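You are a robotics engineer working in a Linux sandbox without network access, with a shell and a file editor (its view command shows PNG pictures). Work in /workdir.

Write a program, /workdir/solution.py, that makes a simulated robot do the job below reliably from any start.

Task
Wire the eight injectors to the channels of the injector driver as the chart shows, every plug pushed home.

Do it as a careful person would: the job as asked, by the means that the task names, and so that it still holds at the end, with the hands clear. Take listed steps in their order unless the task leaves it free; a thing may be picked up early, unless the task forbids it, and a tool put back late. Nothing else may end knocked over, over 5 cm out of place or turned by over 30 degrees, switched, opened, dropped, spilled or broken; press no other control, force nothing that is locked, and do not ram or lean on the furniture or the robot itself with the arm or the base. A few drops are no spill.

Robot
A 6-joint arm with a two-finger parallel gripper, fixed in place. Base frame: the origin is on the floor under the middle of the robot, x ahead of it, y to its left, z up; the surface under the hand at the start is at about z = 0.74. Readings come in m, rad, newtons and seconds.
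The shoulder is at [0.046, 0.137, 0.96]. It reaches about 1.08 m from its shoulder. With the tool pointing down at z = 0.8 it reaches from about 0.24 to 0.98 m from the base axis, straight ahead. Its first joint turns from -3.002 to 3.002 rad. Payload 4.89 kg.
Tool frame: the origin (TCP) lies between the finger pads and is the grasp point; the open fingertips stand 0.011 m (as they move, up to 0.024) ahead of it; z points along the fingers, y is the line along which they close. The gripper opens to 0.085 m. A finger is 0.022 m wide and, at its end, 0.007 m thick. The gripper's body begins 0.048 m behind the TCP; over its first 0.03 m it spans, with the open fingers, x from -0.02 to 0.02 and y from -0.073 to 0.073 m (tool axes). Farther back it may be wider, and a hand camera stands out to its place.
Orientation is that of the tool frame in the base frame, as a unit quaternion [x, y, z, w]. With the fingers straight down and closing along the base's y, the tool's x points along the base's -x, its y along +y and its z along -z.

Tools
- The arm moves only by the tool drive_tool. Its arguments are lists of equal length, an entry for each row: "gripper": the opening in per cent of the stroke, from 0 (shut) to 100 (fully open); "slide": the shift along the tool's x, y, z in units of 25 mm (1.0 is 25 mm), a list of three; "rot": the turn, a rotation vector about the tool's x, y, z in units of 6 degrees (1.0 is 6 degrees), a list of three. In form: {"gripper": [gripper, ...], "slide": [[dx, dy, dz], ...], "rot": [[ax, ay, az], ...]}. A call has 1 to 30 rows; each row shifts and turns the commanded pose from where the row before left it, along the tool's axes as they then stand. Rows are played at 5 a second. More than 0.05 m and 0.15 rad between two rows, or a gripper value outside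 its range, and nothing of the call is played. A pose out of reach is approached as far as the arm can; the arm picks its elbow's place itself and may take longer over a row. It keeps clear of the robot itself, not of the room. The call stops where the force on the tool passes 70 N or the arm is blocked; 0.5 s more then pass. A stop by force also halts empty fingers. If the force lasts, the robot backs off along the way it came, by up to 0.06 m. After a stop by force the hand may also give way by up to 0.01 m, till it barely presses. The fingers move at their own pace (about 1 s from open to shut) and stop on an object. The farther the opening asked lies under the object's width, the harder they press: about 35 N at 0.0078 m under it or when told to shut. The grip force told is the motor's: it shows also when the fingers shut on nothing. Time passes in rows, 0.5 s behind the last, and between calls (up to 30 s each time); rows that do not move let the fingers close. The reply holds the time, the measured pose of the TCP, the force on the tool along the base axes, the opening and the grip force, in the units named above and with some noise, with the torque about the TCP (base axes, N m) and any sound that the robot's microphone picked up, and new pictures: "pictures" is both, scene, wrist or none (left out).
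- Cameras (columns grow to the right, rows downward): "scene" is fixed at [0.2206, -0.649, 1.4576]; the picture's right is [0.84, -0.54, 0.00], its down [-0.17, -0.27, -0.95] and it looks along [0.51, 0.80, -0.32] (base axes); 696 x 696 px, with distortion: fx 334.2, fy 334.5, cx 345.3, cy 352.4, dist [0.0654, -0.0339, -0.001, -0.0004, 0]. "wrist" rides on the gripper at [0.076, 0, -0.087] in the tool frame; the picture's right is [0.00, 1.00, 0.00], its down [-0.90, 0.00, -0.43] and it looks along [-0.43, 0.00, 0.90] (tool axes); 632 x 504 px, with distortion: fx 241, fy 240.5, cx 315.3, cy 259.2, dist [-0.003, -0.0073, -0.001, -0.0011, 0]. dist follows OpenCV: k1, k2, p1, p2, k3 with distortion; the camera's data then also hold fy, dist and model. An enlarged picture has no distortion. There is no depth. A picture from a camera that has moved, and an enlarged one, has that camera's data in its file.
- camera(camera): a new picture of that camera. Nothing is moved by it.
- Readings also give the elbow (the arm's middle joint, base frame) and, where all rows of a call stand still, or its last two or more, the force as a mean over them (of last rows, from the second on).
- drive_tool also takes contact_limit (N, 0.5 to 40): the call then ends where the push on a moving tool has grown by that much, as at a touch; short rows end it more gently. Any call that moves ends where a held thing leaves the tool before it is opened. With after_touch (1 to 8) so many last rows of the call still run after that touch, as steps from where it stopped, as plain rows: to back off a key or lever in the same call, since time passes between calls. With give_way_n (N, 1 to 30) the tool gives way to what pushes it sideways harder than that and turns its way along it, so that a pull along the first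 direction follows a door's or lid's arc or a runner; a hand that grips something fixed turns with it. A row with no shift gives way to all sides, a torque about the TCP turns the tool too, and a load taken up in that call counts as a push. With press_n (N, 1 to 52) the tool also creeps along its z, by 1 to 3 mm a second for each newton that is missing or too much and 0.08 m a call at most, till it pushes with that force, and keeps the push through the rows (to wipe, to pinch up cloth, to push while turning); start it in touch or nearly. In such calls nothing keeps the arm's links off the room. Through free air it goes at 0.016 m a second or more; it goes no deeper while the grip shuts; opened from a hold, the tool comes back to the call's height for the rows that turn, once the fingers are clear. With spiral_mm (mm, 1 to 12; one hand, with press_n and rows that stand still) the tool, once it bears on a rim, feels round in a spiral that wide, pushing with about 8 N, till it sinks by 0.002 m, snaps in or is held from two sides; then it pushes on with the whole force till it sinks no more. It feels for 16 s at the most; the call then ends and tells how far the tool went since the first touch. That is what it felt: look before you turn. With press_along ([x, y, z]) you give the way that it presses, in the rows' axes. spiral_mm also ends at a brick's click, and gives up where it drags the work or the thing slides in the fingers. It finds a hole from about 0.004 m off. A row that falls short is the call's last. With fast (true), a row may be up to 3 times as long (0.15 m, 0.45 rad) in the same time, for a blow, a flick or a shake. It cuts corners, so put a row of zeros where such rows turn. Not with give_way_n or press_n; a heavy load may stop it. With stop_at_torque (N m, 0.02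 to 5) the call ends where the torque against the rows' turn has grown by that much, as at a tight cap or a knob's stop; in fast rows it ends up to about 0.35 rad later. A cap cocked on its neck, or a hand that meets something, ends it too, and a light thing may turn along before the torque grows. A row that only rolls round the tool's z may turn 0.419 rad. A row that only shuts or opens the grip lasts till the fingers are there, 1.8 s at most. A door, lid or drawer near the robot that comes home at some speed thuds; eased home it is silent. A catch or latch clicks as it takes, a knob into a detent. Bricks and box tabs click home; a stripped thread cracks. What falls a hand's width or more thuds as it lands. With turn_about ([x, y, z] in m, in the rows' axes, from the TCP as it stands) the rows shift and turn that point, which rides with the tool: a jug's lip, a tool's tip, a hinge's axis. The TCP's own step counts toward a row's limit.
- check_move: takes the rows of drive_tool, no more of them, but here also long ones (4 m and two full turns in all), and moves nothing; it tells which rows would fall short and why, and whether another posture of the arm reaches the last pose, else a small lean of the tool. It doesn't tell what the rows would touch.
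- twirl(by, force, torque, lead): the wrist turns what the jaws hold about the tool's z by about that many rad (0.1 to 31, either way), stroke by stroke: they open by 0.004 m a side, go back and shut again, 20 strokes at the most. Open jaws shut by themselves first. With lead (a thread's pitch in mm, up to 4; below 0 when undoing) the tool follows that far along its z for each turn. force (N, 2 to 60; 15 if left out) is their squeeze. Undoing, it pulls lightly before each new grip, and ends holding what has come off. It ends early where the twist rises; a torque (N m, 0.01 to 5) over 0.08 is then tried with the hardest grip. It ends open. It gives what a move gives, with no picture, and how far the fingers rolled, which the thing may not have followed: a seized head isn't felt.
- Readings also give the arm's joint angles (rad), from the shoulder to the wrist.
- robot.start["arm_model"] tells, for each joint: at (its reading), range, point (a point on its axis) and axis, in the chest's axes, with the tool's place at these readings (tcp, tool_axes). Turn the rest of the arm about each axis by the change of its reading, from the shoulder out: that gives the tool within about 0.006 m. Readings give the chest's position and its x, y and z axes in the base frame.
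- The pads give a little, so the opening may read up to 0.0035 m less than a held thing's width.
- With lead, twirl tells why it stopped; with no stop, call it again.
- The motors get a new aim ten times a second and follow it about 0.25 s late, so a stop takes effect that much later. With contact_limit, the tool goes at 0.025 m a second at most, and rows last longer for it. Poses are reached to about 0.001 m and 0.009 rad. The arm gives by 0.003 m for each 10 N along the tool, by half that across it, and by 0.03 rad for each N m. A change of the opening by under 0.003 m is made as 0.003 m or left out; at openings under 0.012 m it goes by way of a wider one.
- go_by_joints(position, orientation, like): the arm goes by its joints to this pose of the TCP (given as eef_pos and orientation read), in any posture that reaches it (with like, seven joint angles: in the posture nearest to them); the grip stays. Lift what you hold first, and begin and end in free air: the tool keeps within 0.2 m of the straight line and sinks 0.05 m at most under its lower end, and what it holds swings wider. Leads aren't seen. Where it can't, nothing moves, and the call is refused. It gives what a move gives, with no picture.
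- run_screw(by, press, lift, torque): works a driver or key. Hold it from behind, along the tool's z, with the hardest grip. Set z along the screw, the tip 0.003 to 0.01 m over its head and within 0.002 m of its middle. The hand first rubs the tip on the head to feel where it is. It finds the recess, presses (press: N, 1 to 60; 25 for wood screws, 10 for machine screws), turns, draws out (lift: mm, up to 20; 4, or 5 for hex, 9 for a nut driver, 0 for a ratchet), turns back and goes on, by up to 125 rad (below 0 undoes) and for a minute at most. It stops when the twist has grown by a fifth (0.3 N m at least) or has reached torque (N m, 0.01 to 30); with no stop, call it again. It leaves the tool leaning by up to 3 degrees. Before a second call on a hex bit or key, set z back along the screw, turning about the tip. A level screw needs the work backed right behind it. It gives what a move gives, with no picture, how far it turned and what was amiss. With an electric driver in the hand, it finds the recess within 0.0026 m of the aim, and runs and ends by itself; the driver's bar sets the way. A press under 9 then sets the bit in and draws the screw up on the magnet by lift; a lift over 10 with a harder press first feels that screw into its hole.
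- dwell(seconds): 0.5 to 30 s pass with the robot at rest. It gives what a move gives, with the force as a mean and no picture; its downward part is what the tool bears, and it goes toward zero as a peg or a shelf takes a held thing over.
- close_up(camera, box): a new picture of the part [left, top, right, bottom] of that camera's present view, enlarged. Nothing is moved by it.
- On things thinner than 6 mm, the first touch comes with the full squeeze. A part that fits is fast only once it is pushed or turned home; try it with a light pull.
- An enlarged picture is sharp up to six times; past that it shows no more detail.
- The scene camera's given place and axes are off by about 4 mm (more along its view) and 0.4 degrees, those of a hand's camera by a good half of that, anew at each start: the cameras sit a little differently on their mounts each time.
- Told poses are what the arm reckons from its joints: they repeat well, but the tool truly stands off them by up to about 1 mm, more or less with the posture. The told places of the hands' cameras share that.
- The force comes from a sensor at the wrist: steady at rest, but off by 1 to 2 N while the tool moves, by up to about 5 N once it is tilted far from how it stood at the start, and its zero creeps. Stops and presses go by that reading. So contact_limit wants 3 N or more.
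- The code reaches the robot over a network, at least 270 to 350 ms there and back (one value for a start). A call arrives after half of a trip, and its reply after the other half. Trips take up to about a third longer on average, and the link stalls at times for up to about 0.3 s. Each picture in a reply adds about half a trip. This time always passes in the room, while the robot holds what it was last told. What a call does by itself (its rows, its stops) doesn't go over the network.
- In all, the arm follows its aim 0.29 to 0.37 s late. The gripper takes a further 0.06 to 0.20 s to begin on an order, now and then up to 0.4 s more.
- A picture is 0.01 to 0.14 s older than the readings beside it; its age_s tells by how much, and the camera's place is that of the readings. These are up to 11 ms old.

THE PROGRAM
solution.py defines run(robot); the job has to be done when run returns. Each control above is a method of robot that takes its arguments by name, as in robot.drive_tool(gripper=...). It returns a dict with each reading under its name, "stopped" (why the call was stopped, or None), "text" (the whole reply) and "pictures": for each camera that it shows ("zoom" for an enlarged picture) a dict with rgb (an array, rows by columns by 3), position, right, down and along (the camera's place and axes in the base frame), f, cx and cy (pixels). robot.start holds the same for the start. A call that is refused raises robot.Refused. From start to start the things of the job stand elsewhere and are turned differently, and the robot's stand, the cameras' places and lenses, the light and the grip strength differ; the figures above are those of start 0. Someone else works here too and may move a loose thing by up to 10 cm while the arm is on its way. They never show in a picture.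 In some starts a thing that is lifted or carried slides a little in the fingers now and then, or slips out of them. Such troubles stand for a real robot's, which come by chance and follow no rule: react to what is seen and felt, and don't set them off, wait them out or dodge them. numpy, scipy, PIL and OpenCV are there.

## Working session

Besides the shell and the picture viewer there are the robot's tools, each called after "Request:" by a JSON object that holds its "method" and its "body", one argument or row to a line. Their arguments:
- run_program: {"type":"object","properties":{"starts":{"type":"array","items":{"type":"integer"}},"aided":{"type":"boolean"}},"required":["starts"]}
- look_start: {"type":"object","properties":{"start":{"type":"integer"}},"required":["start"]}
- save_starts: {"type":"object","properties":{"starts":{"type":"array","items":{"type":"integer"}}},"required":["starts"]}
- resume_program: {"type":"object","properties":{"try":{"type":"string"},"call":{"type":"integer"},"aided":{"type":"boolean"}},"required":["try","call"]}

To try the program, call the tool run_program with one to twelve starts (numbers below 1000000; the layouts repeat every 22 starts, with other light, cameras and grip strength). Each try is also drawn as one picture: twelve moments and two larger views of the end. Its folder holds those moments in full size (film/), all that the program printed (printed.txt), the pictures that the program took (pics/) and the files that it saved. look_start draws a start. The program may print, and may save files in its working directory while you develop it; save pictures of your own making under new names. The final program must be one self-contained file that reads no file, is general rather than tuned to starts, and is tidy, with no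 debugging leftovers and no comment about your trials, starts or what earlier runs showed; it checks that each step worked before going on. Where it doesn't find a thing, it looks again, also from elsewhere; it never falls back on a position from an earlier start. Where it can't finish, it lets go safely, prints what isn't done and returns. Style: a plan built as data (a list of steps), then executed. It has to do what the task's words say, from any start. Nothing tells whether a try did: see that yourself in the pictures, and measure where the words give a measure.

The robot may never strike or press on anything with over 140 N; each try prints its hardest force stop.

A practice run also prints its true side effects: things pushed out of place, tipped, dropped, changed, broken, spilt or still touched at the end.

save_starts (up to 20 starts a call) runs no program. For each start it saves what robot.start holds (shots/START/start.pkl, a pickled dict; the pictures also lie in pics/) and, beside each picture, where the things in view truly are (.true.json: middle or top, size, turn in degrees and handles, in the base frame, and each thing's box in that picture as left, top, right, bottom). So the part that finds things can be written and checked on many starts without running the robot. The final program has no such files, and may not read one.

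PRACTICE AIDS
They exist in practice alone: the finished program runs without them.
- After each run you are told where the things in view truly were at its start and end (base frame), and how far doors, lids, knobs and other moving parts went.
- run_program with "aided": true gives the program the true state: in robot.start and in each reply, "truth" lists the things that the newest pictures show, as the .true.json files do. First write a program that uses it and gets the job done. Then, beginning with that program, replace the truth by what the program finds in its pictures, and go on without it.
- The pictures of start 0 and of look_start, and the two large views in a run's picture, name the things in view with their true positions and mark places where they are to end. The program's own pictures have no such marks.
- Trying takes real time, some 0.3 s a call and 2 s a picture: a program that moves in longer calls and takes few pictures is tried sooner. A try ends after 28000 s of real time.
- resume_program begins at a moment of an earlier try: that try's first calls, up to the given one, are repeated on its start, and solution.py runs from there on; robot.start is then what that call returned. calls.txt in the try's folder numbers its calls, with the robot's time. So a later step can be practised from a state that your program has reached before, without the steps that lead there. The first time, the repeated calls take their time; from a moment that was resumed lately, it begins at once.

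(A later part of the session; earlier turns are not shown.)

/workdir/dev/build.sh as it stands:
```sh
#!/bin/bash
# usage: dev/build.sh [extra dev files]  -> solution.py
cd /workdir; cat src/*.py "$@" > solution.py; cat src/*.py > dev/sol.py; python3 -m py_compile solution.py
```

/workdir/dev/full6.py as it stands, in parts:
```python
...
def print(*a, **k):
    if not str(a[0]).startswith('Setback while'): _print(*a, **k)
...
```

```bash
cd /workdir && cat src/40_plugs.py; cat dev/sh.py
```

```text
# --------------------------------------------------------------------------- plugs
# A plug's frame lies in the middle of its shoulder, with x along the contact.

LEADS = {"red": (0.85, 0.13, 0.11), "blue": (0.13, 0.32, 0.78), "yellow": (0.97, 0.80, 0.10),
         "green": (0.13, 0.62, 0.22), "white": (0.92, 0.92, 0.90), "orange": (0.92, 0.42, 0.08),
         "purple": (0.52, 0.22, 0.70), "black": (0.13, 0.13, 0.14)}
MATERIALS = {"wood": (0.62, 0.50, 0.37), "brass": (0.85, 0.68, 0.28), "steel": (0.66, 0.66, 0.68), **LEADS}
BODY_LENGTH, BOOT_LENGTH, CORD_LENGTH = 0.030, 0.010, 0.34


@dataclass(frozen=True)
class Shape:
    kind: str
    width: float
    height: float
    taper: float
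    contact: tuple
    metal: str


PIN = Shape("pin", 0.013, 0.013, 0.0005, (0.016, 0.004, 0.004), "brass")
FLAT = Shape("flat", 0.017, 0.013, 0.0, (0.010, 0.011, 0.006), "steel")
FLAT_ON_EDGE = Shape("flat", 0.013, 0.017, 0.0, (0.010, 0.006, 0.011), "steel")
CORD = Shape("cord", 0.004, 0.004, 0.0, (0.0, 0.0, 0.0), "")
WAYS_TO_LIE = ((PIN, 0.0, 1.0), (FLAT, 0.0, 1.0), (FLAT_ON_EDGE, 0.0, 0.85),
               (PIN, -0.22, 0.8), (PIN, 0.22, 0.8), (FLAT, -0.22, 0.8), (FLAT, 0.22, 0.8))


@dataclass
class Plug:
    colour: str
    shape: Shape
    frame: Frame
    score: float

    @property
    def name(self):
        return f"{self.colour} {self.shape.kind} plug"

    @property
    def middle(self):
        return self.frame.to_base([-BODY_LENGTH / 2, 0, 0])

    @property
    def parts(self):
        """The plug, its nose and the cord behind its boot, each as a thing to be gripped like a plug."""
        nose = replace(self.shape, kind="nose")
        return [self] + [Plug(self.colour, shape, shifted(self.frame, ahead * self.frame.ahead), self.score)
                         for shape, ahead in ((nose, 0.016), (CORD, -0.036))]


class Palette:
    """Tells how much a pixel is like each material, given the tone of the bare table."""

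    LOW, STEP, COUNT = np.log(12.0), 0.05, 64

    def __init__(self, wood_tone):
        light = (np.exp(wood_tone) - 12) / MATERIALS["wood"]
        levels = self.LOW + self.STEP * (np.arange(self.COUNT, dtype=np.float32) + 0.5)
        metric = (np.eye(3) - np.outer(GREY, GREY)) / 0.09 + np.outer(GREY, GREY) / 0.25
        cells = (grid(levels, levels, levels) @ metric).astype(np.float32)
        likeness = {}
        for name, albedo in MATERIALS.items():
            darkest = {"wood": 0.5, "white": 0.6, "steel": 0.45}.get(name, 0.4)
            shine = {"wood": 0.012, "brass": 0.012, "black": 0.05}.get(name, 0.14)
            shade, gloss = grid(np.geomspace(darkest, 1.35, 7), shine * np.linspace(0, 1, 5) ** 2).T[..., None]
            gloss = gloss * np.minimum(shade, 1) ** 3
            colours = np.minimum(light * shade * (np.power(albedo, 2.2) + gloss) ** (1 / 2.2), 255)
            looks = (np.log(colours + 12) @ metric).astype(np.float32)
            cost = (np.sum(looks ** 2, 1) - 2 * cells @ looks.T).min(1) + np.sum(cells ** 2, 1)
            likeness[name] = np.exp(-cost / 2)
        self.tables = {name: value / (value + 0.02 + (name != "wood") * likeness["wood"])
                       for name, value in likeness.items()}

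    def paint(self, view):
        """A map of the view for each material."""
        r, g, b = np.moveaxis(np.clip((view.tone - self.LOW) / self.STEP, 0, self.COUNT - 1).astype(int), -1, 0)
        cells = (r * self.COUNT + g) * self.COUNT + b
        return {name: table[cells] for name, table in self.tables.items()}


def plug_zones(shape):
    """Where a picture of the plug should show what, in its frame."""
    side, top, (length, wide, thick) = shape.width / 2, shape.height / 2, shape.contact
    rim = np.vstack([grid(np.linspace(-0.027, -0.003, 5), [-side - 0.002, side + 0.002]),
                     grid([-0.031, 0.001], [-side + 0.002, side - 0.002])])
    return {"body": grid(np.linspace(-0.028, -0.002, 6), [-side + 0.0018, 0, side - 0.0018], [top]),
            "rim above": np.column_stack([rim, np.full(len(rim), top - MM)]),
            "rim below": np.column_stack([rim, np.full(len(rim), -top + MM)]),
            "contact": grid(length - np.array([0.002, 0.0035, 0.005]), [-wide / 4, wide / 4], [thick / 2]),
            "beside": grid([length * 0.7], [-wide / 2 - 0.0025, wide / 2 + 0.0025], [0.002]),
            "beyond": grid([length + 0.003, length + 0.007], [0], [0]),
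            "boot": grid([-0.039, -0.037, -0.035], [0], [0.003]),
            "cord": grid([-0.049, -0.046, -0.043], [0], [0]),
            "around": grid([-0.04, -0.015, 0.01], [-0.02, 0.02], [-top])}


def likeness(view, maps, colour, shape, origins, axes):
    """For each of these frames, how well the picture shows such a plug there (0 to 1)."""
    zones = plug_zones(shape)

    def seen(zone, material):
        return sample(maps[material], view.project(origins[:, None] + zones[zone] @ axes.transpose(0, 2, 1)))

    rim = 1 - np.minimum(seen("rim above", colour), seen("rim below", colour)).mean(1)
    trim = (0.3 * seen("contact", shape.metal).mean(1) + 0.1 * (1 - seen("beside", "steel").mean(1))
            + 0.15 * (1 - seen("beyond", colour).mean(1)) + 0.2 * seen("boot", "black").mean(1)
            + 0.25 * seen("cord", colour).mean(1))
    table = np.minimum(2.5 * seen("around", "wood").mean(1), 1)
    return seen("body", colour).mean(1) ** 2 * rim ** 2 * (0.1 + 0.9 * trim) * (0.4 + 0.6 * table)


def blobs(view, paint, centre, radius):
    """Places on the table near centre where the paint lies as thick as a plug's body, the thickest first."""
    step = 0.0015
    axis = span(radius, step)
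    plane = Frame([*centre[:2], TABLE_Z + 0.011], np.eye(3))
    paint, seen = view.flat(plane, axis, axis, paint)
    mass = cv2.GaussianBlur(paint * seen, (0, 0), 0.005 / step) - cv2.GaussianBlur(paint, (0, 0), 0.016 / step)
    rows, columns = np.nonzero((mass > 0.2) & (mass == ndimage.maximum_filter(mass, 11)))
    order = np.argsort(-mass[rows, columns])
    return plane.to_base(np.column_stack([axis[rows], axis[columns], 0 * rows]))[order]


def fit_lying_plug(view, maps, colour, kinds, place):
    """The plug of one of these kinds, lying on the table near that place, which best explains the picture."""
    fits = []
    for shape, pitch, odds in (way for way in WAYS_TO_LIE if way[0].kind in kinds):
        poses = np.array([[*place[:2], 0.0]])
        height = TABLE_Z + (shape.height + BODY_LENGTH * abs(np.sin(pitch))) / 2
        for reach, sway, turn, keep in ((span(0.009, 0.003), span(0.002, 0.002), span(180, 10), 6),
                                        (span(0.002, 0.001), span(0.002, 0.001), span(6, 3), 1),
                                        (span(0.001, 0.0005), span(0.001, 0.0005), span(3, 1), 1)):
            moves = grid(reach, sway, np.radians(turn))
            headings = (poses[:, 2:] + moves[:, 2]).ravel()
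            shifts = np.einsum("nij,nj->ni", attitude(headings)[:, :, :2], np.tile(moves[:, :2], (len(poses), 1)))
            middles = np.repeat(poses * [1, 1, 0], len(moves), 0) + shifts + height * UP
            axes = attitude(headings, pitch)
            origins = middles + BODY_LENGTH / 2 * axes[:, :, 0]
            scores = likeness(view, maps, colour, shape, origins, axes)
            best = np.argsort(-scores)[:keep]
            poses = np.column_stack([middles[best, :2], headings[best]])
        plug = Plug(colour, shape, Frame(origins[best[0]], axes[best[0]]), float(scores[best[0]]))
        fits.append((odds * plug.score, plug))
    return max(fits, key=lambda fit: fit[0])[1]


def plug_outline(shape):
    """The edges of a plug that show from behind and above, as (points, directions): the four that run
    across it, and those along its sides."""
    side, top, (length, wide, thick) = shape.width / 2 - shape.taper, shape.height / 2 - shape.taper, shape.contact
    rear, end, across, bottom = -BODY_LENGTH, -BODY_LENGTH - BOOT_LENGTH, side - 0.002, 0.0004 - top
    ends = [[[-0.0005, -across, top - 0.0005], [-0.0005, across, top - 0.0005]],
            [[rear, -across, top], [rear, across, top]],
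            [[length, -wide / 4, thick / 2 - 0.0005], [length, wide / 4, thick / 2 - 0.0005]]]
    boot_end = arc([end - 0.0003, 0, 0], [0, 0.002, 0], [0, 0, 0.002], np.linspace(0.5, 2.64, 10))
    sides = []
    for s in (1, -1):
        sides += [[[rear + 0.0005, s * 0.0042, bottom], [rear + 0.0005, s * (side - MM), bottom]],
                  [[length - 0.005, s * wide / 2, thick / 2], [length - 0.002, s * wide / 2, thick / 2]],
                  [[rear - 0.002, s * 0.0038, 0], [end + MM, s * 0.0029, 0]],
                  [[-0.007, s * side, top - MM], [-0.002, s * side, top - MM]],
                  [[rear + MM, s * side, 0.002 - top], [rear + MM, s * side, 0]]]
    return [along_line(line, 0.4 * MM) for line in ends] + [boot_end], [along_line(line, 0.4 * MM) for line in sides]


def fit_held_plug(view, hand, held, shape):
    """The plug's frame in the hand as the picture shows it, and how well its edges match (0 to 1)."""
    ends, sides = plug_outline(shape)
    points, directions = stacked(ends + sides)
    weights = np.concatenate([np.full(len(edge), len(edge) ** -0.5) for edge, _ in ends + sides])
    plug = Frame(hand.to_base(held.origin), hand.axes @ held.axes)
    pivot = np.array([-BODY_LENGTH / 2, 0, 0])
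    sight = unit((pivot - plug.from_base(view.eye)) * [1, 0, 1])
    _, normals = view.normals(plug.to_base(points), directions @ plug.axes.T)

    def frame(values):
        axes = attitude(*values[3:])
        return Frame(plug.to_base(pivot + values[:3] - axes @ pivot), plug.axes @ axes)

    def model(values):
        return frame(values).to_base(points), directions @ frame(values).axes.T, np.zeros_like(points)

    across, deep, pitch = grid(span(0.008, 0.0003), span(0.006, 0.002), np.radians(span(18, 1.5))).T
    shifts = np.outer(across, np.cross(sight, [0, 1, 0])) + np.outer(deep, sight)
    moved = (points - pivot) @ attitude(0, pitch).transpose(0, 2, 1) + (pivot + shifts)[:, None]
    scores = view.contrast(view.project(plug.to_base(moved)), normals) @ weights / weights.sum()
    best = np.argmax(scores - 0.03 * np.hypot(np.linalg.norm(shifts, axis=1) / 0.002, pitch / 0.07))
    values, found = fit_edges(view, model, [*shifts[best], 0, pitch[best], 0],
                              [0.0015, 0.0004, 0.0015, 0.02, 0.04, 0.04], (5, 3, 2, 1.5, 1.5), floor=0.012)
    matches = view.contrast(view.project(model(values)[0]) + span(2, 2)[:, None, None] * normals, normals).max(0)
    ends_match = np.sum((matches * weights ** 2)[:len(stacked(ends)[0])]) / len(ends)
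    return Frame(hand.from_base(frame(values).origin), hand.axes.T @ frame(values).axes), min(found, ends_match)


def seat_gap(view, socket, shape):
    """How far the shoulder of a plug stands off its socket, by the edges that run across the plug."""
    shoulder, rear, _, boot_end = plug_outline(shape)[0]
    gap, pitch = grid(np.arange(-0.002, 0.008, 0.0002), np.radians(span(4, 0.5))).T
    scores = -0.3 * np.abs(pitch)
    for points, directions in (shoulder, rear, boot_end):
        _, normals = view.normals(socket.to_base(points), directions @ socket.axes.T)
        moved = points @ attitude(0, pitch).transpose(0, 2, 1) - gap[:, None, None] * [1, 0, 0]
        scores = scores + view.contrast(view.project(socket.to_base(moved)), normals).mean(1)
    return float(gap[scores.argmax()])


def cheapest_way(cost, first, last):
    """The rows and columns of the cheapest way between two cells of a map."""
    cells = np.arange(cost.size).reshape(cost.shape)
    links = [(cells[:-1], cells[1:], 1.0), (cells[:, :-1], cells[:, 1:], 1.0),
             (cells[:-1, :-1], cells[1:, 1:], np.sqrt(2)), (cells[:-1, 1:], cells[1:, :-1], np.sqrt(2))]
    a, b, length = (np.concatenate([np.broadcast_to(link[k], link[0].shape).ravel() for link in links])
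                    for k in range(3))
    graph = sparse.coo_matrix(((cost.flat[a] + cost.flat[b]) * length, (a, b)), (cost.size, cost.size))
    _, onward = dijkstra(graph, directed=False, indices=cells[last], return_predecessors=True)
    way = [cells[first]]
    while way[-1] != cells[last]:
        way.append(onward[way[-1]])
    return np.unravel_index(way, cost.shape)


def trace_lead(view, maps, pin, flat):
    """Follows the cord between two plugs. Gives how far it runs from each before another lead lies
    over it, and whether it touches another lead at all."""
    step = 0.0012
    axis = span(0.26, step)
    ends = np.array([plug.frame.to_base([-BODY_LENGTH - BOOT_LENGTH - 0.005, 0, 0]) for plug in (pin, flat)])
    plane = Frame([*ends.mean(0)[:2], TABLE_Z + 0.004], np.eye(3))
    paints = {colour: view.flat(plane, axis, axis, maps[colour])[0] for colour in LEADS}
    tone, seen = view.flat(plane, axis, axis)
    light = tone.max(2)
    dark = np.clip((cv2.morphologyEx(light, cv2.MORPH_CLOSE, np.ones((9, 9))) - light - 0.35) / 0.2, 0, 1)
    coloured = np.max([paint for colour, paint in paints.items() if colour not in ("black", "white")], 0)
    paints["black"] = np.maximum(paints["black"], dark) * (1 - coloured)
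    own = paints.pop(pin.colour)
    other = np.max(list(paints.values()), 0)
    cells = np.clip(np.rint((plane.from_base(ends)[:, :2] - axis[0]) / step), 0, len(axis) - 1).astype(int)
    way = cheapest_way(1 / np.where(seen, 0.008 + own + 0.04 * other, 0.02), *map(tuple, cells))
    run = np.r_[0, np.cumsum(np.hypot(*np.diff(way)))] * step
    covered = ndimage.binary_opening((own[way] < 0.3) & (other[way] > 0.5), [1, 1])
    covered &= np.minimum(run, run[-1] - run) > 0.003
    beside = ndimage.maximum_filter(ndimage.grey_opening(other * (1 - own), 2), 7)[way]
    touches = covered.any() or (beside[8:-8] > 0.6).any() or abs(run[-1] - CORD_LENGTH) > 0.06
    if not covered.any():
        return {"pin": np.inf, "flat": np.inf}, touches
    return {"pin": run[covered][0], "flat": run[-1] - run[covered][-1]}, touches


from util import *
# usage: sh.py cols scale run:idx,idx run:idx ...
idx=[]
for a in sys.argv[3:]:
    n,l=a.split(':'); r=runs(n.replace('_','_start'))[0]; idx+=[(r,int(i)) for i in l.split(',')]
ims=[]
for r,i in idx:
    im=r.view(r.log[i]).rgb.copy()
    if im.shape[:2]!=(504,632): im=np.pad(cv2.resize(im,(504,504),interpolation=cv2.INTER_AREA),((0,0),(0,128),(0,0)))
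    cv2.putText(im,f"{r.name[9:]} #{r.log[i]['i']}",(5,24),0,.8,(0,255,0),2); ims.append(im)
mont(ims,'/workdir/pics/a.png',int(sys.argv[1]),float(sys.argv[2]))
```

```bash
cd /workdir/dev && python3 sh.py 4 0.6 043_186:109,110 043_180:136,137,178,179; awk '/SETBACK the white pin plug did not click/{f=1} /STEP comb C/{f=0} f' ../runs/043_start180/trace.txt | grep -v "lane\|mv hoist_and_lay\|  saw .* 0\.[0-2]" | cut -c1-125 | head -60
```

```text
 952.6 c481 p178 SETBACK the white pin plug did not click
 955.3 c483 p179    mv lay_down [-92, -241, 59] 0 F [0.6, -0.2, 0.7] w 15.7 
 957.5 c484 p179    mv lay_down [-90, -240, 38] 0 F [-0.0, -1.0, 1.4] w 13.3 stopped in row 1: the force on the tool changed 
 960.5 c486 p179 STEP plug_injector H
 969.6 c487 p179    mv climb [-94, -300, 211] 0 F [-0.0, -1.1, 0.5] w 30.7 
 971.4 c490 p181   saw white pin plug  [-89, -258, 6] 54 0.91 
 971.4 c491 p182   saw white flat plug  [-136, -374, 6] -34 0.92 
 971.4 c492 p183   trace white [inf inf] touches
 971.4 c492 p183  chose white pin plug hoist
 979.6 c496 p185   saw white pin plug  [-90, -259, 6] 52 0.86 
 986.4 c499 p185   grip white pin plug True [-92, -263, 30] 52 14.8
 996.0 c501 p185    mv climb [-96, -300, 210] 52 F [0.1, -0.6, -0.2] w 14.8 
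1013.6 c505 p185    mv bring_to_channel [-48, -161, 53] 0 F [0.5, -0.8, 1.3] w 13.3 
1013.6 c506 p186   socket pin [ 0.2 -0.2  0.1] 0.93
1013.6 c506 p186   held pin [ 17.5   0.  -25.5] tip [ 0.3 -0.4 -1.1] [-0.2  5.7 -3. ] 0.81
1016.2 c507 p186    adv -19.0 [-18.6  -0.3  -0.1] [-0.1 -1.   1.1] 13.3
1018.2 c508 p186    adv -11.0 [-11.8  -0.1   0.6] [-4.6 -0.9  3.6] 13.3
1019.8 c509 p186    adv -8.0 [-9.  -0.   0.5] [-5.2  0.   4.2] 13.3
1022.1 c510 p186    adv 7.0 [-0.2 -0.3 -1. ] [-22.1   0.2   4.2] 13.3 heard: snap
1023.9 c511 p186    adv 0.8 [-0.2 -0.3  0.1] [-2.6 -1.1  4.2] 13.3
1027.2 c514 p187   gap pin -0.4
1040.0 c515 p187    mv climb [-40, -300, 210] 0 F [0.4, -0.9, 0.6] w 22.0 
1041.6 c518 p189   saw white flat plug  [-154, -357, 6] -80 0.92 
1050.3 c525 p194   saw white flat plug  [-154, -357, 6] -79 0.93 
1057.3 c528 p194   grip white flat plug True [-155, -352, 30] -79 16.8
1058.7 c529 p194    mv bring_to_injector [-156, -348, 64] -79 F [0.8, -0.8, 0.2] w 16.8 
1069.7 c530 p194    mv climb [-60, -301, 211] 0 F [0.6, -0.2, 0.2] w 17.1 
1072.4 c531 p194    mv bring_to_injector [48, -161, 169] 0 F [-0.0, -1.1, 0.9] w 17.1 
1072.4 c532 p195   socket flat [-0.5 -0.1  0.1] 0.71
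1072.4 c532 p195   held flat [ 17.7   0.  -25.2] tip [ 0.8 -0.2 -0.1] [-0.3  0.6  0.3] 0.76
1075.2 c533 p195    adv -13.0 [-13.3   0.   -0. ] [ 0.  -1.3  1.1] 17.1
1077.1 c534 p195    adv -5.0 [-6.6 -0.4  0. ] [-4.3 -0.8  0.8] 16.8
1078.7 c535 p195    adv -2.0 [-4.9 -0.3 -0.2] [-7.  -2.   1.2] 16.8
1080.7 c536 p195    adv 7.0 [ 0.9 -0.3 -0.9] [-17.1  -0.5   1. ] 16.8 heard: snap
1082.5 c537 p195    adv 1.9 [ 0.9 -0.3  0.1] [-4.7 -1.7  0.7] 16.8
1085.8 c540 p196   gap flat -0.6
```

View /workdir/pics/a.png

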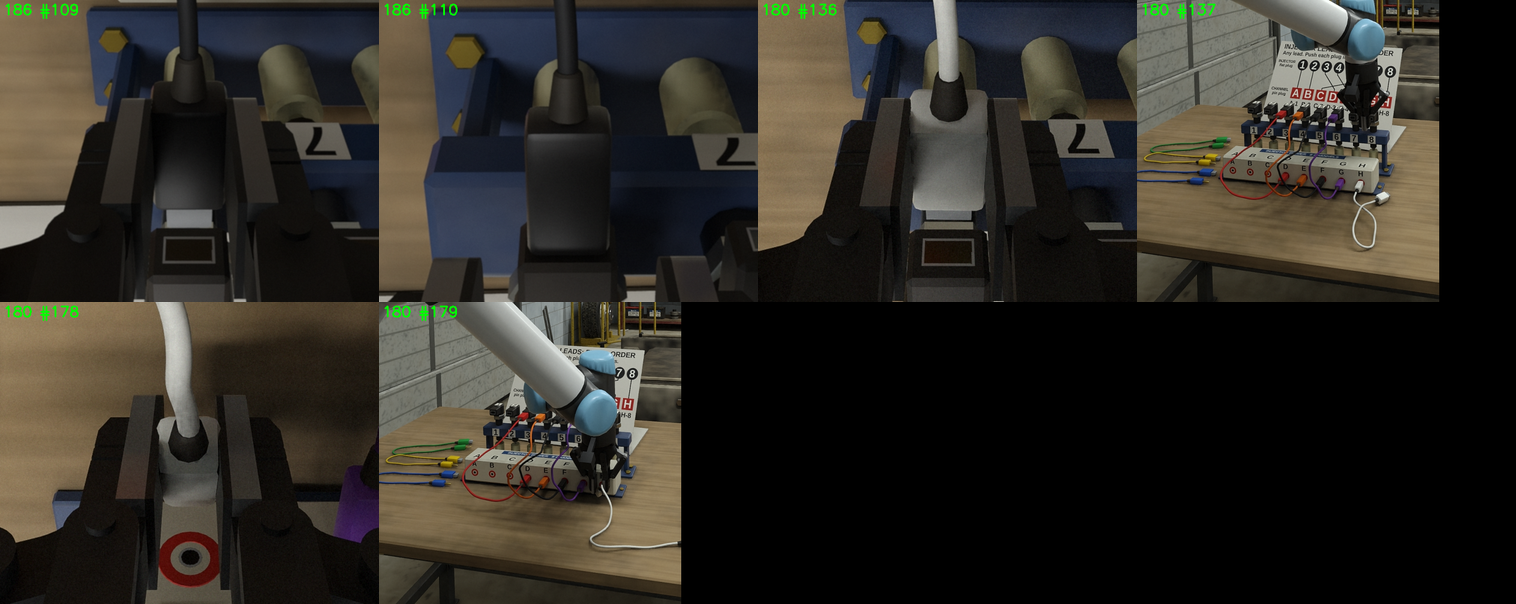

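```bash
cd /workdir && python3 - <<'EOF'
import glob,re,collections,numpy as np
steps=collections.Counter(); F={'pin':[], 'flat':[]}; tips={'pin':[], 'flat':[]}
for f in sorted(glob.glob('runs/0[2-4]*/trace.txt')):
    L=open(f).read().splitlines()
    idx=[i for i,l in enumerate(L) if '  held ' in l]
    for i in idx:
        kind=L[i].split('held')[1].split()[0]
        j=i+1; blk=[]
        while j<len(L) and ('adv' in L[j] or 'mv regrip' in L[j] or 'mv enter' in L[j] or 'mv advance' in L[j]): blk.append(L[j]); j+=1
        if not blk: continue
        m=re.search(r'tip \[(.*?)\] \[(.*?)\] ([\d.]+)',L[i]); tip=np.array(m[1].split(),float); ang=np.array(m[2].split(),float); found=float(m[3])
        snap=[k for k,l in enumerate(blk) if 'snap' in l and 'adv' in l]
        rg=[k for k,l in enumerate(blk) if 'regrip' in l]; sp=[k for k,l in enumerate(blk) if 'mv enter' in l]
        key=(kind,'snap@%d'%snap[0] if snap else 'none','regrip' if rg else '', 'spiral' if sp else '')
        steps[key]+=1
        if snap and not rg and not sp: tips[kind].append([*tip,ang[1],found])
        if (rg or sp or not snap or snap[0]>4) and 'FORCED' not in L[min(j,len(L)-1)]: print(f[5:-10], L[i].split()[2], kind, tip, ang, found, key[1:], )
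for k,v in sorted(steps.items()): print(k,v)
for k,v in tips.items(): print(k,len(v)); print(np.percentile(v,[0,0.5,2,50,98,99.5,100],axis=0).round(2))
EOF
```

```text
021_start113 p83 flat [ 2.7 -0.1 -3.8] [0.1 3.4 1.2] 0.79 ('snap@6', '', '')
021_start114 p61 pin [ 1.8 -0.  -1.7] [ 0.1  0.7 -0.5] 0.75 ('snap@6', '', 'spiral')
023_start114 p11 pin [2.1 0.2 0.7] [0.2 1.2 0.6] 0.79 ('snap@5', '', '')
023_start114 p14 pin [1.8 0.2 1. ] [0.2 1.1 0.3] 0.81 ('snap@5', '', '')
023_start114 p20 pin [1.9 0.4 0.6] [0.4 1.  0.7] 0.78 ('snap@5', '', '')
025_start126 p77 flat [ 0.2 -0.1 -0.3] [-0.1  0.2  0.2] 0.81 ('snap@6', '', 'spiral')
025_start129 p91 pin [ 1.  -0.   2.1] [-0.1 -0.9 -0.2] 0.75 ('snap@5', '', 'spiral')
025_start131 p130 flat [ 1.1  0.  -0.8] [-0.1  0.1 -0.6] 0.86 ('snap@6', '', 'spiral')
030_start132 p78 flat [ 2.  -0.1 -1.3] [-0.6 -0.9 -0.6] 0.83 ('snap@10', 'regrip', '')
030_start133 p121 pin [-0.8  0.4  2.5] [ 0.5 -1.8  1. ] 0.68 ('snap@6', '', 'spiral')
030_start133 p147 flat [ 1.4  0.3 -0.3] [ 0.1  0.2 -0.3] 0.79 ('snap@6', '', 'spiral')
030_start134 p122 flat [ 0.3  0.1 -1.4] [-0.3  0.4 -0.6] 0.82 ('snap@11', 'regrip', '')
030_start135 p121 flat [ 1.9 -0.2 -2.3] [-0.2  0.6 -0.5] 0.79 ('snap@6', '', 'spiral')
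030_start138 p171 flat [ 2.7  0.4 -2.2] [ 0.1 -0.9 -0.1] 0.81 ('snap@7', '', 'spiral')
030_start139 p67 flat [ 2.7  0.2 -1.6] [-0.1 -0.2  0.3] 0.78 ('snap@5', '', '')
030_start141 p92 flat [ 3.3  0.1 -1.9] [-0.1 -1.4  0.2] 0.79 ('snap@14', 'regrip', 'spiral')
030_start147 p178 flat [ 2.7  0.1 -1.9] [-0.5 -0.9 -0.9] 0.73 ('snap@7', '', '')
036_start139 p13 pin [ 0.5 -0.5  1. ] [-0.5  0.1 -2. ] 0.7 ('snap@5', '', '')
039_start154 p121 flat [ 2.5  0.4 -2.3] [0.2 1.1 0.2] 0.77 ('snap@6', '', 'spiral')
039_start156 p56 flat [-0.2 -0.3 -1.1] [-0.3  0.1 -4.4] 0.79 ('snap@8', '', 'spiral')
039_start157 p139 pin [ 0.1 -0.2  9.2] [-0.  -4.1  0.7] 0.81 ('none', '', 'spiral')
039_start159 p153 pin [-1.4 -0.4 -0.3] [ 0.1  3.2 -0.3] 0.76 ('snap@5', '', '')
039_start160 p37 pin [-0.2  0.   2.2] [ 0.4 -2.2 -0.7] 0.82 ('snap@5', '', 'spiral')
039_start160 p150 pin [ 0.2 -0.2 -0.4] [-0.2  1.2  0.7] 0.86 ('snap@11', 'regrip', '')
039_start162 p165 flat [ 1.7 -0.2 -1.7] [-0.2 -1.  -0.3] 0.84 ('snap@9', '', 'spiral')
039_start164 p152 flat [ 0.1  0.  -0.9] [ 0.2 -1.  -0.7] 0.82 ('snap@6', '', 'spiral')
042_start116 p20 flat [ 2.7  0.5 -2.2] [-0.  -1.  -0.3] 0.78 ('snap@6', '', '')
042_start135 p14 pin [ 2.1 -0.3  0.7] [-0.  -3.6 -1.8] 0.78 ('snap@6', '', 'spiral')
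043_start180 p136 flat [ 3.2 -0.1  0.5] [ 0.4 -0.8  1.3] 0.67 ('none', 'regrip', '')
043_start180 p178 pin [3.  0.2 7.1] [-0.  -1.5 -0.6] 0.69 ('none', 'regrip', '')
('flat', 'none', 'regrip', '') 1
('flat', 'snap@10', 'regrip', '') 1
('flat', 'snap@11', 'regrip', '') 1
('flat', 'snap@14', 'regrip', 'spiral') 1
('flat', 'snap@3', '', '') 476
('flat', 'snap@4', '', '') 1
('flat', 'snap@5', '', '') 1
('flat', 'snap@6', '', '') 2
('flat', 'snap@6', '', 'spiral') 6
('flat', 'snap@7', '', '') 1
('flat', 'snap@7', '', 'spiral') 1
('flat', 'snap@8', '', 'spiral') 1
('flat', 'snap@9', '', 'spiral') 1
('pin', 'none', '', 'spiral') 1
('pin', 'none', 'regrip', '') 1
('pin', 'snap@11', 'regrip', '') 1
('pin', 'snap@3', '', '') 547
('pin', 'snap@4', '', '') 7
('pin', 'snap@5', '', '') 5
('pin', 'snap@5', '', 'spiral') 2
('pin', 'snap@6', '', 'spiral') 3
pin 559
[[-3.4  -0.6  -3.3  -4.9   0.68]
 [-1.4  -0.6  -2.72 -3.42  0.7 ]
 [-1.   -0.5  -1.68 -1.98  0.75]
 [ 0.3   0.    0.    1.3   0.82]
 [ 1.88  0.5   1.78  3.77  0.85]
 [ 2.22  0.72  2.34  6.38  0.86]
 [ 3.1   0.9   4.5  12.6   0.88]]
flat 481
[[-5.7  -0.7  -6.2  -9.3   0.66]
 [-1.16 -0.6  -3.52 -6.6   0.67]
 [-0.7  -0.5  -2.4  -3.24  0.7 ]
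 [ 0.7   0.   -0.5   0.2   0.8 ]
 [ 2.14  0.5   0.8   5.94  0.86]
 [ 2.7   0.56  1.5   6.96  0.86]
 [ 2.9   0.7   3.7  18.4   0.87]]
```

```bash
cd /workdir && for a in 030_start138:171 039_start154:121 030_start141:92 039_start162:165 030_start147:178 042_start116:20 030_start132:78 030_start134:122 039_start164:152; do r=${a%:*}; p=${a#*:}; echo "== $a $(grep " grip " runs/$r/trace.txt | awk -v p=$p '{n=substr($3,2)+0; if (n<=p) c=$5} END{print c}')"; grep " p$p " runs/$r/trace.txt | grep "socket\|adv\|mv enter" | head -9 | sed 's/^.* p[0-9]* *//' | cut -c1-62 | tr -s ' ' | tr '\n' '|'; echo; done
```

```text
== 030_start138:171 green
socket flat [-0.4 0.1 0.3] 0.76|adv -13.0 [-12.3 0.3 -0.1] [-0.1 -0.1 0.8] 16.8|adv -5.0 [-7.4 0.3 -0.2] [-7.2 -1.1 1.3] 16.8|adv -2.0 [-7.4 0.4 -0.2] [-14.6 -1.8 2.6] 16.8|mv enter [65, 160, 170] 0 F [-8.9, -0.4, 0.9] w 16.8 stopped i|adv -5.0 [-7.8 -0.6 0.1] [ 0.2 -0. 0.5] 16.8|adv -2.0 [-5. -0.3 0.2] [-4.1 -0.2 1. ] 16.8|adv 7.0 [-1.2 0.1 -0.9] [-18.7 -0.8 2. ] 16.8|adv 9.0 [ 1.9 0.2 -1.3] [-14.6 0.2 -0.4] 16.8 heard: snap|
== 039_start154:121 green
socket flat [-0.1 -0.2 0.1] 0.6|adv -13.0 [-13.5 -0.4 -0.3] [-0.9 0.7 -0.5] 16.7|adv -5.0 [-7. -0.2 -0.1] [-5.3 1.2 0.2] 16.7|adv -2.0 [-7. -0.3 -0. ] [-15.2 2.6 1.1] 16.7|mv enter [65, -115, 169] -2 F [-9.7, 1.6, -0.0] w 16.7 stopped|adv -5.0 [-8. 0.9 -0.1] [-0.7 0.9 -0.1] 16.7|adv -2.0 [-5.3 0.1 0.4] [-3.6 1.6 0.4] 16.7|adv 7.0 [ 2.2 0.1 -0.8] [-11.4 0.9 0.8] 16.7 heard: snap|adv 3.2 [2.4 0. 0.3] [ 2.3 -1.2 -0.5] 16.7|
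== 030_start141:92 black
socket flat [-0.4 0.3 -0. ] 0.67|adv -13.0 [-13.7 0.3 0.3] [-0.3 0.4 -0.6] 16.8|adv -5.0 [-7.3 0.2 0.3] [-8. 1.9 -0.5] 16.8|adv -2.0 [-7.2 0.1 0.5] [-17.6 3.1 1.6] 16.8|mv enter [63, -68, 170] -1 F [-9.0, -0.1, -0.8] w 16.8 stopped|adv -5.0 [-7.7 0.1 -0.4] [ 0.2 0.7 -0.6] 16.8|adv -2.0 [-5.6 -0.6 0.4] [-4. 1.5 1.6] 16.8|adv 7.0 [-2.6 -0.2 -0.7] [-22. 4.3 2.5] 16.8|adv 7.7 [-1.6 -1.1 -1.2] [-22.8 1.6 2.1] 16.8|
== 039_start162:165 black
socket flat [-0.5 0.1 0.5] 0.65|adv -13.0 [-13.2 -0.9 0.1] [-0.2 0. -0. ] 16.9|adv -5.0 [-7.8 -0.4 0.6] [-8.9 -0.2 0.4] 16.9|adv -2.0 [-7.8 -0.3 0.6] [-19. 2.8 3.6] 16.9|mv enter [66, -160, 170] -1 F [-9.0, 1.4, -1.0] w 16.9 stopped|adv -5.0 [-7.7 -0.1 -0.2] [0.5 0.2 0.3] 16.9|adv -2.0 [-5.2 0.1 0.3] [-3.8 -0.3 0.3] 16.9|adv 7.0 [-0.3 -0.2 -1. ] [-15.4 1.6 2.1] 16.9|adv 9.9 [ 0.3 -0.8 -1.3] [-20.5 0.6 0.7] 16.9|
== 030_start147:178 red
socket flat [-0.2 0.3 -0.3] 0.54|adv -13.0 [-12.9 0.2 -0.3] [ 0.3 -0.3 0.6] 16.8|adv -5.0 [-6.4 -0.1 -0.6] [-3.1 -0.9 -0.4] 16.8|adv -2.0 [-4.4 -0.1 -0.7] [-7.6 -2. -0.5] 16.8|adv 7.0 [-0.4 -0.1 -1.8] [-23. -2.2 0.8] 16.8|adv 9.9 [-0.3 0.3 -2. ] [-31.5 -1.2 1.5] 16.8|adv 13.1 [ 0. 0.7 -2.5] [-39.7 -0.4 2.6] 16.8|adv 16.0 [ 1.1 0.8 -3.5] [-43.9 -0.2 1.5] 16.8|adv 2.1 [ 3.1 -0.4 -1.4] [ 2.5 -1.9 -3.7] 16.8 heard: snap|
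== 042_start116:20 red
socket flat [-0.4 0.2 -0. ] 0.54|adv -13.0 [-13.4 -0.6 -0.9] [-0.1 -0.2 1.2] 16.6|adv -5.0 [-5.7 0. -1. ] [-3.2 -0.5 -1.5] 16.6|adv -2.0 [-3.9 0.1 -1.1] [-7.6 0.3 -2.2] 16.6|adv 7.0 [-0.9 0.1 -2.2] [-24.1 0.4 -1.5] 16.6|adv 9.4 [ 1.3 0.1 -2.1] [-26.8 1.2 -0.1] 16.6|adv 13.4 [ 1.6 -0.2 -2.3] [-38.5 -0.6 0.3] 16.6|adv 16.0 [ 4.1 0.1 -2.6] [-38.5 -0.5 -0.3] 16.6 heard: snap|adv 5.1 [ 4.4 0.2 -1.8] [-0.8 -0. -5.9] 16.6|
== 030_start132:78 black
socket flat [-0.6 -0.2 0.4] 0.71|adv -13.0 [-13.5 0.1 0.1] [-0.4 -0.1 -0.1] 16.9|adv -5.0 [-5.8 0. -0.5] [-3.3 -0.6 0.3] 16.9|adv -2.0 [-4.1 0.1 -0.3] [-8. -1.6 0. ] 16.9|adv 7.0 [-1.4 0. -1.5] [-27. -0.4 1.6] 16.9|adv 8.8 [-0.2 0. -1.8] [-29.7 -0.8 -0. ] 16.9|adv 13.2 [ 5. 0.3 -2.2] [-28.3 -0.4 -0.1] 16.9|adv 6.0 [ 5.2 0.1 -0.8] [-4.9 -1.3 -1.2] 16.9|adv -7.0 [-6.6 0.1 -0. ] [-0.2 0.1 0.3] 25.9|
== 030_start134:122 red
socket flat [-0.7 -0.3 -0. ] 0.52|adv -13.0 [-13.1 0. 0.5] [-0.1 -0.2 -0.2] 16.8|adv -5.0 [-6.8 -0.1 0.2] [-5.4 0.2 -0.1] 16.8|adv -2.0 [-4.9 0.2 0.2] [-8.8 1. 0.5] 16.8|adv 7.0 [-2.6 -0.1 -0.9] [-28.1 2.8 1.3] 16.8|adv 7.6 [-2.5 -0.7 -1.2] [-30. 2.7 1.3] 16.8|adv 10.9 [-0.2 -1.4 -1.6] [-32.1 2. 1.6] 16.8|adv 15.8 [ 5.5 -1.8 -1.6] [-30.6 0. -1.2] 16.8|adv 6.5 [ 5.6 -0. 0.4] [-4. -0. -0.3] 16.8|
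== 039_start164:152 green
socket flat [-0.6 -0.1 0.3] 0.71|adv -13.0 [-14.1 0. 0.8] [-0.5 -0.3 0.1] 17.3|adv -5.0 [-9. -0. 0.5] [-12.2 -1.6 2.1] 16.7|adv -2.0 [-9. -0.1 0.5] [-20.1 -1.5 3.8] 16.7|mv enter [65, 161, 170] 0 F [-9.1, -0.1, -0.9] w 16.7 stopped |adv -5.0 [-8. -0.7 0.4] [0.4 0.3 0.6] 16.7|adv -2.0 [-6.8 -0.4 0.3] [-7. -0.6 2. ] 16.7|adv 7.0 [ 1. 0.2 -0.9] [-15.3 -0.5 3. ] 16.7 heard: snap|adv 2.0 [1.1 0.2 0. ] [ 2.6 0.7 -0.2] 16.7|
```

```bash
cd /workdir && cat > dev/t_tip.py <<'EOF'
import glob,re,numpy as np,cv2
rows={'pin':[], 'flat':[]}
for f in sorted(glob.glob('/workdir/runs/0[2-4]*/trace.txt')):
    L=open(f).read().splitlines()
    for i,l in enumerate(L):
        if '  held ' not in l: continue
        kind=l.split('held')[1].split()[0]; j=i+1; blk=[]
        while j<len(L) and 'adv ' in L[j]: blk.append(L[j]); j+=1
        if len(blk)!=5 or 'snap' not in blk[3]: continue
        tip=np.array(re.search(r'tip \[(.*?)\]',l)[1].split(),float)
        ang=np.array(re.search(r'tip \[.*?\] \[(.*?)\]',l)[1].split(),float)
        d=np.array(re.search(r'\[(.*?)\]',blk[4])[1].split(),float)
        rows[kind].append([tip[0],tip[2],ang[1],d[0]])
ims=[]
for k,v in rows.items():
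    v=np.array(v); print(k,len(v),np.polyfit(v[:,0],v[:,3],1).round(2), 'sd final', v[:,3].std().round(2), 'sd final-tip',(v[:,3]-v[:,0]).std().round(2))
    for a,b,t in ((0,3,'tipx/final'),(0,1,'tipx/tipz')):
        im=np.full((360,360,3),255,np.uint8); cv2.line(im,(180,0),(180,360),(200,200,200)); cv2.line(im,(0,180),(360,180),(200,200,200)); cv2.line(im,(0,360),(360,0),(220,220,220))
        for r in v: cv2.circle(im,(int(180+28*r[a]+np.random.rand()*3),int(180-28*r[b]+np.random.rand()*3)),2,(0,0,255) if abs(r[2])>4 else (160,60,0),-1)
        cv2.putText(im,k+' '+t+' +-6.4mm',(4,16),0,.5,(0,0,0)); ims.append(im)
cv2.imwrite('/workdir/pics/a.png',np.hstack(ims))
EOF
python3 dev/t_tip.py
```

```text
pin 547 [ 0.22 -0.36] sd final 0.55 sd final-tip 0.74
flat 476 [0.13 0.93] sd final 0.42 sd final-tip 0.74
```

View /workdir/pics/a.png

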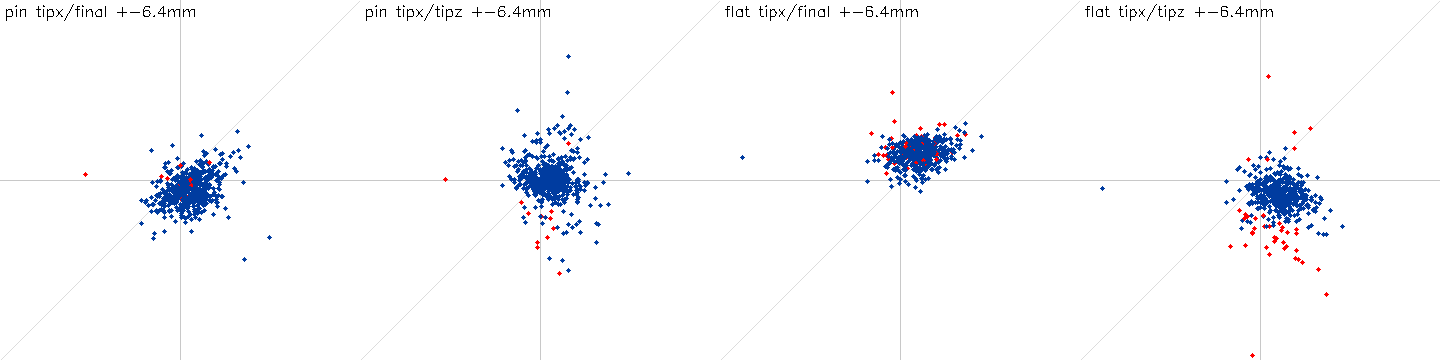

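```bash
cd /workdir; grep "STEP plug_channel\|gap pin\|held pin\| grip .* pin plug True" runs/039_start157/trace.txt | awk '/STEP/{c=$6} /grip/{col=$5} /gap pin/{print c, col}'; cat src/30_rig.py
```

```text
D red
E white
F orange
G black
H purple
C yellow
B green
# --------------------------------------------------------------------------- the rig
# Its frame stands on the table under the middle of the driver's front: x into the sockets, y to
# the left (channel A, injector 1), z up.

TABLE_Z = 0.74
CHANNELS = "ABCDEFGH"
SOCKET_Y = (3.5 - np.arange(8)) * 0.046
SOCKET_XZ = {"pin": (0.0, 0.030), "flat": (0.090, 0.146)}
DRIVER_TOP = 0.064
RIG_BOXES = (((0.0, -0.188, 0.0), (0.06, 0.188, DRIVER_TOP)), ((0.004, -0.211, 0.0), (0.15, 0.211, 0.009)),
             ((0.09, -0.195, 0.0), (0.155, 0.195, 0.10)), ((0.09, -0.178, 0.10), (0.16, 0.178, 0.175)))
GREY = np.ones(3) / np.sqrt(3)
REDDER = np.array([0.0, -1.0, -1.0]) / np.sqrt(2)


def socket_place(kind, index):
    x, z = SOCKET_XZ[kind]
    return np.array([x, SOCKET_Y[index], z])


def spot_driver(view):
    """A rough frame of the rig from the driver's pale top and blue label, and how well they match."""
    step = 0.004
    axis = span(0.9, step)
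    plane = Frame([*view.eye[:2], TABLE_Z + DRIVER_TOP], np.eye(3))
    tone, seen = view.flat(plane, axis, axis)
    cues = np.dstack([tone.mean(2), tone[..., 2] - tone[..., 0], seen]).astype(np.float32)
    zones = {"top": grid([0.006, 0.03], np.linspace(-0.18, 0.18, 12)),
             "ends": grid([0.045], [-0.175, -0.15, -0.125, 0.125, 0.15, 0.175]),
             "label": grid([0.045], np.linspace(-0.1, 0.1, 10)),
             "rail": grid([0.11, 0.13], np.linspace(-0.18, 0.18, 8)),
             "table": np.vstack([grid([-0.05], np.linspace(-0.12, 0.12, 6)), grid([0.01, 0.03], [-0.22, 0.22])])}

    def match(poses):
        cos, sin = np.cos(poses[:, 2:]), np.sin(poses[:, 2:])
        light, blue, share = {}, {}, 1.0
        for name, (x, y) in ((name, zone.T) for name, zone in zones.items()):
            places = np.stack([poses[:, 1:2] + sin * x + cos * y, poses[:, :1] + cos * x - sin * y], -1)
            light[name], blue[name], inside = sample(cues, (places - axis[0]) / step).T
            share = share * inside.mean(0)
        pale, tint = light["top"].mean(0), blue["top"].mean(0)
        tests = [1 - np.abs(light["top"] - pale) / 0.5, 1 - np.abs(blue["top"] - tint) / 0.3,
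                 1 - np.abs(light["ends"] - pale) / 0.5, (blue["label"] - tint) / 0.4,
                 (pale - light["rail"]) / 0.8, (blue["rail"] - tint + 0.2) / 0.6, (tint - blue["table"]) / 0.3]
        return share * np.prod([np.clip(test, 0, 1).mean(0) for test in tests], 0) ** 0.5

    bluer = np.where(seen, cues[..., 1] - cv2.blur(cues[..., 1], (15, 15)), 0)[::2, ::2]
    labels = axis[2 * np.column_stack(np.unravel_index(np.argsort(-bluer, None)[:700], bluer.shape))]
    headings = np.radians(np.arange(0, 360, 5))
    poses = np.column_stack([np.repeat(labels, len(headings), 0), np.tile(headings, len(labels))])
    poses[:, :2] -= 0.045 * np.column_stack([np.cos(poses[:, 2]), np.sin(poses[:, 2])])
    nearby = grid(span(0.012, 0.003), span(0.012, 0.003), np.radians(span(4, 1)))
    poses = (poses[np.argsort(-match(poses))[:12], None] + nearby).reshape(-1, 3)
    scores = match(poses)
    x, y, heading = poses[scores.argmax()]
    return Frame(plane.to_base([x, y, -DRIVER_TOP]), attitude(heading)), float(scores.max())


def socket_outline(kind):
    """The edges of a socket's mark about its middle, and how the colour changes across them, inwards."""
    if kind == "pin":
        edges = [(arc(np.zeros(3), [0, r, 0], [0, 0, r], np.radians(np.arange(0, 360, 10))), change)
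                 for r, change in ((0.0087, REDDER), (0.0055, -REDDER))]
    else:
        edges = [(along_line([[0, w, -h], [0, w, h], [0, -w, h], [0, -w, -h], [0, w, -h]], MM), change)
                 for w, h, change in ((0.0071, 0.00465, GREY), (0.0058, 0.00315, -GREY))]
    return stacked([(points, directions, np.tile(change, (len(points), 1))) for (points, directions), change in edges])


def fit_rig(view, rough):
    """The rig's frame from the eight red rings, and the share of their edges found."""
    points, directions, change = socket_outline("pin")
    points, directions, change = stacked([(points + socket_place("pin", k), directions, change) for k in range(8)])

    def frame(values):
        return Frame(rough.to_base(values[:3]), attitude(rough.heading + values[3]))

    def model(values):
        rig = frame(values)
        return rig.to_base(points), directions @ rig.axes.T, change

    values, found = fit_edges(view, model, np.zeros(4), [0.01, 0.01, 0.002, 0.06], (25, 20, 15, 10, 6, 4, 2, 1.5))
    return frame(values * [1, 1, 0, 1]), found


def fit_socket(view, socket, kind, hand, gap):
    """A socket's frame as it shows between the fingers, and the share of its edges found."""
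    points, directions, change = socket_outline(kind)
    points, directions = socket.to_base(points), directions @ socket.axes.T
    shown = np.abs(hand.from_base(points)[:, 1]) < gap / 2
    shift, found = fit_edges(view, lambda shift: (points[shown] + shift, directions[shown], change[shown]),
                             np.zeros(3), [0.0015] * 3, (20, 12, 6, 3, 2), floor=0.012)
    return shifted(socket, shift), found


# --------------------------------------------------------------------------- the chart
# Its frame lies in the middle of its lower edge: x up its face, y to the left, z out of its face.

CHART_SIZE, CHART_LEAN = (0.302, 0.424), np.radians(60)
CHART_Y = 0.1145 - 0.0426 * np.arange(8)
LETTER_ROW, NUMBER_ROW, STUB = 0.1355, 0.228, 0.0235


def find_chart(view, rig):
    """The chart's frame from its rows of red squares and black discs, and how well they match."""
    zones = {"red": grid(LETTER_ROW + np.array([-0.013, 0.013]), np.r_[CHART_Y - 0.014, CHART_Y + 0.014], [0]),
             "black": grid([NUMBER_ROW], np.r_[CHART_Y - 0.0135, CHART_Y + 0.0135], [0]),
             "pale": np.vstack([grid([0.06, LETTER_ROW + 0.023], CHART_Y, [0]),
                                grid([LETTER_ROW, NUMBER_ROW], np.r_[CHART_Y + 0.0213, CHART_Y[-1] - 0.023], [0])])}
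    poses = grid(np.arange(0.16, 0.42, 0.008), span(0.27, 0.006), np.radians(span(30, 5)))
    for keep, step in ((20, 0.003), (3, 0.001), (1, 0.0005), (1, 0)):
        origins, axes = rig.to_base(poses * [1, 1, 0]), attitude(rig.heading + poses[:, 2], CHART_LEAN)
        red, black, pale = (sample(view.tone, view.project(origins[:, None] + zone @ axes.transpose(0, 2, 1)))
                            for zone in zones.values())
        paper = pale.mean(1, keepdims=True)
        red, black, pale = red - paper, black - paper, pale - paper
        tests = [(red[..., 0] - red[..., 1]) / 0.8, -black[..., 0] / 0.9, 1 + pale[..., 1] / 0.7]
        scores = np.prod([np.clip(test, 0, 1).mean(1) for test in tests], 0)
        best = np.argsort(-scores)[:keep]
        poses = (poses[best, None] + step * grid(span(2, 1), span(2, 1), span(12, 6))).reshape(-1, 3)
    return Frame(origins[best[0]], axes[best[0]]), float(scores[best[0]])


def read_chart(view, chart):
    """The injector that each channel's line leads to, or None if the lines are not clear."""
    step = MM / 2
    rows, columns = np.arange(LETTER_ROW + 0.015, NUMBER_ROW - 0.015, step), span(0.2, step)
    green = view.flat(chart, rows, columns)[0][..., 1]
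    ink = ndimage.maximum_filter(ndimage.grey_closing(green, 15) - green, 3) > 0.25
    parts = np.linspace(0.05, 0.95, 60)
    x = LETTER_ROW + STUB + parts * (NUMBER_ROW - LETTER_ROW - 2 * STUB)
    y = CHART_Y[:, None, None] * (1 - parts) + CHART_Y[None, :, None] * parts
    readings = []
    for up, left in grid(span(0.003, step), span(0.003, step)):
        drawn = ink[np.rint((x + up - rows[0]) / step).astype(int),
                    np.rint((y + left - columns[0]) / step).astype(int)].mean(2)
        channels, injectors = optimize.linear_sum_assignment(-drawn)
        readings.append((drawn[channels, injectors].min(), injectors.tolist()))
    clearness, injectors = max(readings)
    return injectors if clearness > 0.85 else None
```

```bash
cd /workdir && python3 dev/mkresume.py 039_157 563 "dict(D='red',E='white',F='orange',G='black',H='purple',C='yellow',B='green')" "job.execute([('out', job.withdraw)]); job.execute(wiring_plan(job)); job.execute([('take the hand clear', job.withdraw)]); job.report()" && dev/build.sh dev/hooks.py dev/full5.py dev/resume.py && echo ok
```

```text
ok
```

Request:
{"method": "resume_program", "body": {
  "try": "039_start157",
  "call": 563
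}}

```text
start 157: the program ran to its end; ended at 1394 s after 79 calls; force stops 0; side effects: none; picture: runs/044_start157/film.png
truly, at the start (base frame, m): red injector lead middle [0.366, 0.379, 0.744]; red pin plug middle [0.449, 0.298, 0.746], turned -103.0 degrees; red flat plug middle [0.455, 0.34, 0.746], turned -103.0 degrees; blue injector lead middle [0.28, 0.456, 0.743]; blue pin plug middle [0.342, 0.36, 0.746], turned -137.0 degrees; blue flat plug middle [0.37, 0.391, 0.746], turned -137.0 degrees; yellow injector lead middle [0.389, 0.623, 0.743]; yellow pin plug middle [0.432, 0.518, 0.746], turned -147.0 degrees; yellow flat plug middle [0.466, 0.544, 0.746], turned -147.0 degrees; green injector lead middle [0.482, 0.71, 0.743]; green pin plug middle [0.498, 0.598, 0.746], turned -161.0 degrees; green flat plug middle [0.537, 0.614, 0.746], turned -161.0 degrees; white injector lead middle [0.686, -0.046, 0.743]; white pin plug middle [0.617, 0.045, 0.746], turned 26.0 degrees; white flat plug middle [0.656, 0.061, 0.746], turned 26.0 degrees; orange injector lead middle [0.835, -0.052, 0.743]
truly, at the end (base frame, m): red injector lead middle [0.522, 0.328, 0.806]; red pin plug middle [0.58, 0.273, 0.77], turned -45.0 degrees; red flat plug middle [0.608, 0.367, 0.885], turned -48.0 degrees; blue injector lead middle [0.426, 0.368, 0.824]; blue pin plug middle [0.482, 0.37, 0.77], turned -45.0 degrees; blue flat plug middle [0.544, 0.432, 0.886], turned -45.0 degrees; yellow injector lead middle [0.59, 0.211, 0.838]; yellow pin plug middle [0.547, 0.305, 0.77], turned -45.0 degrees; yellow flat plug middle [0.739, 0.237, 0.886], turned -46.0 degrees; green injector lead middle [0.478, 0.3, 0.83]; green pin plug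 middle [0.515, 0.338, 0.77], turned -45.0 degrees; green flat plug middle [0.576, 0.398, 0.885], turned -43.0 degrees; white injector lead middle [0.575, 0.212, 0.846]; white pin plug middle [0.612, 0.24, 0.77], turned -45.0 degrees; white flat plug middle [0.641, 0.334, 0.886], turned -44.0 degrees; orange injector lead middle [0.596, 0.188, 0.847]
All eight injectors are wired as the chart shows.
snaps; 2; pops; 0; thuds; 0
```

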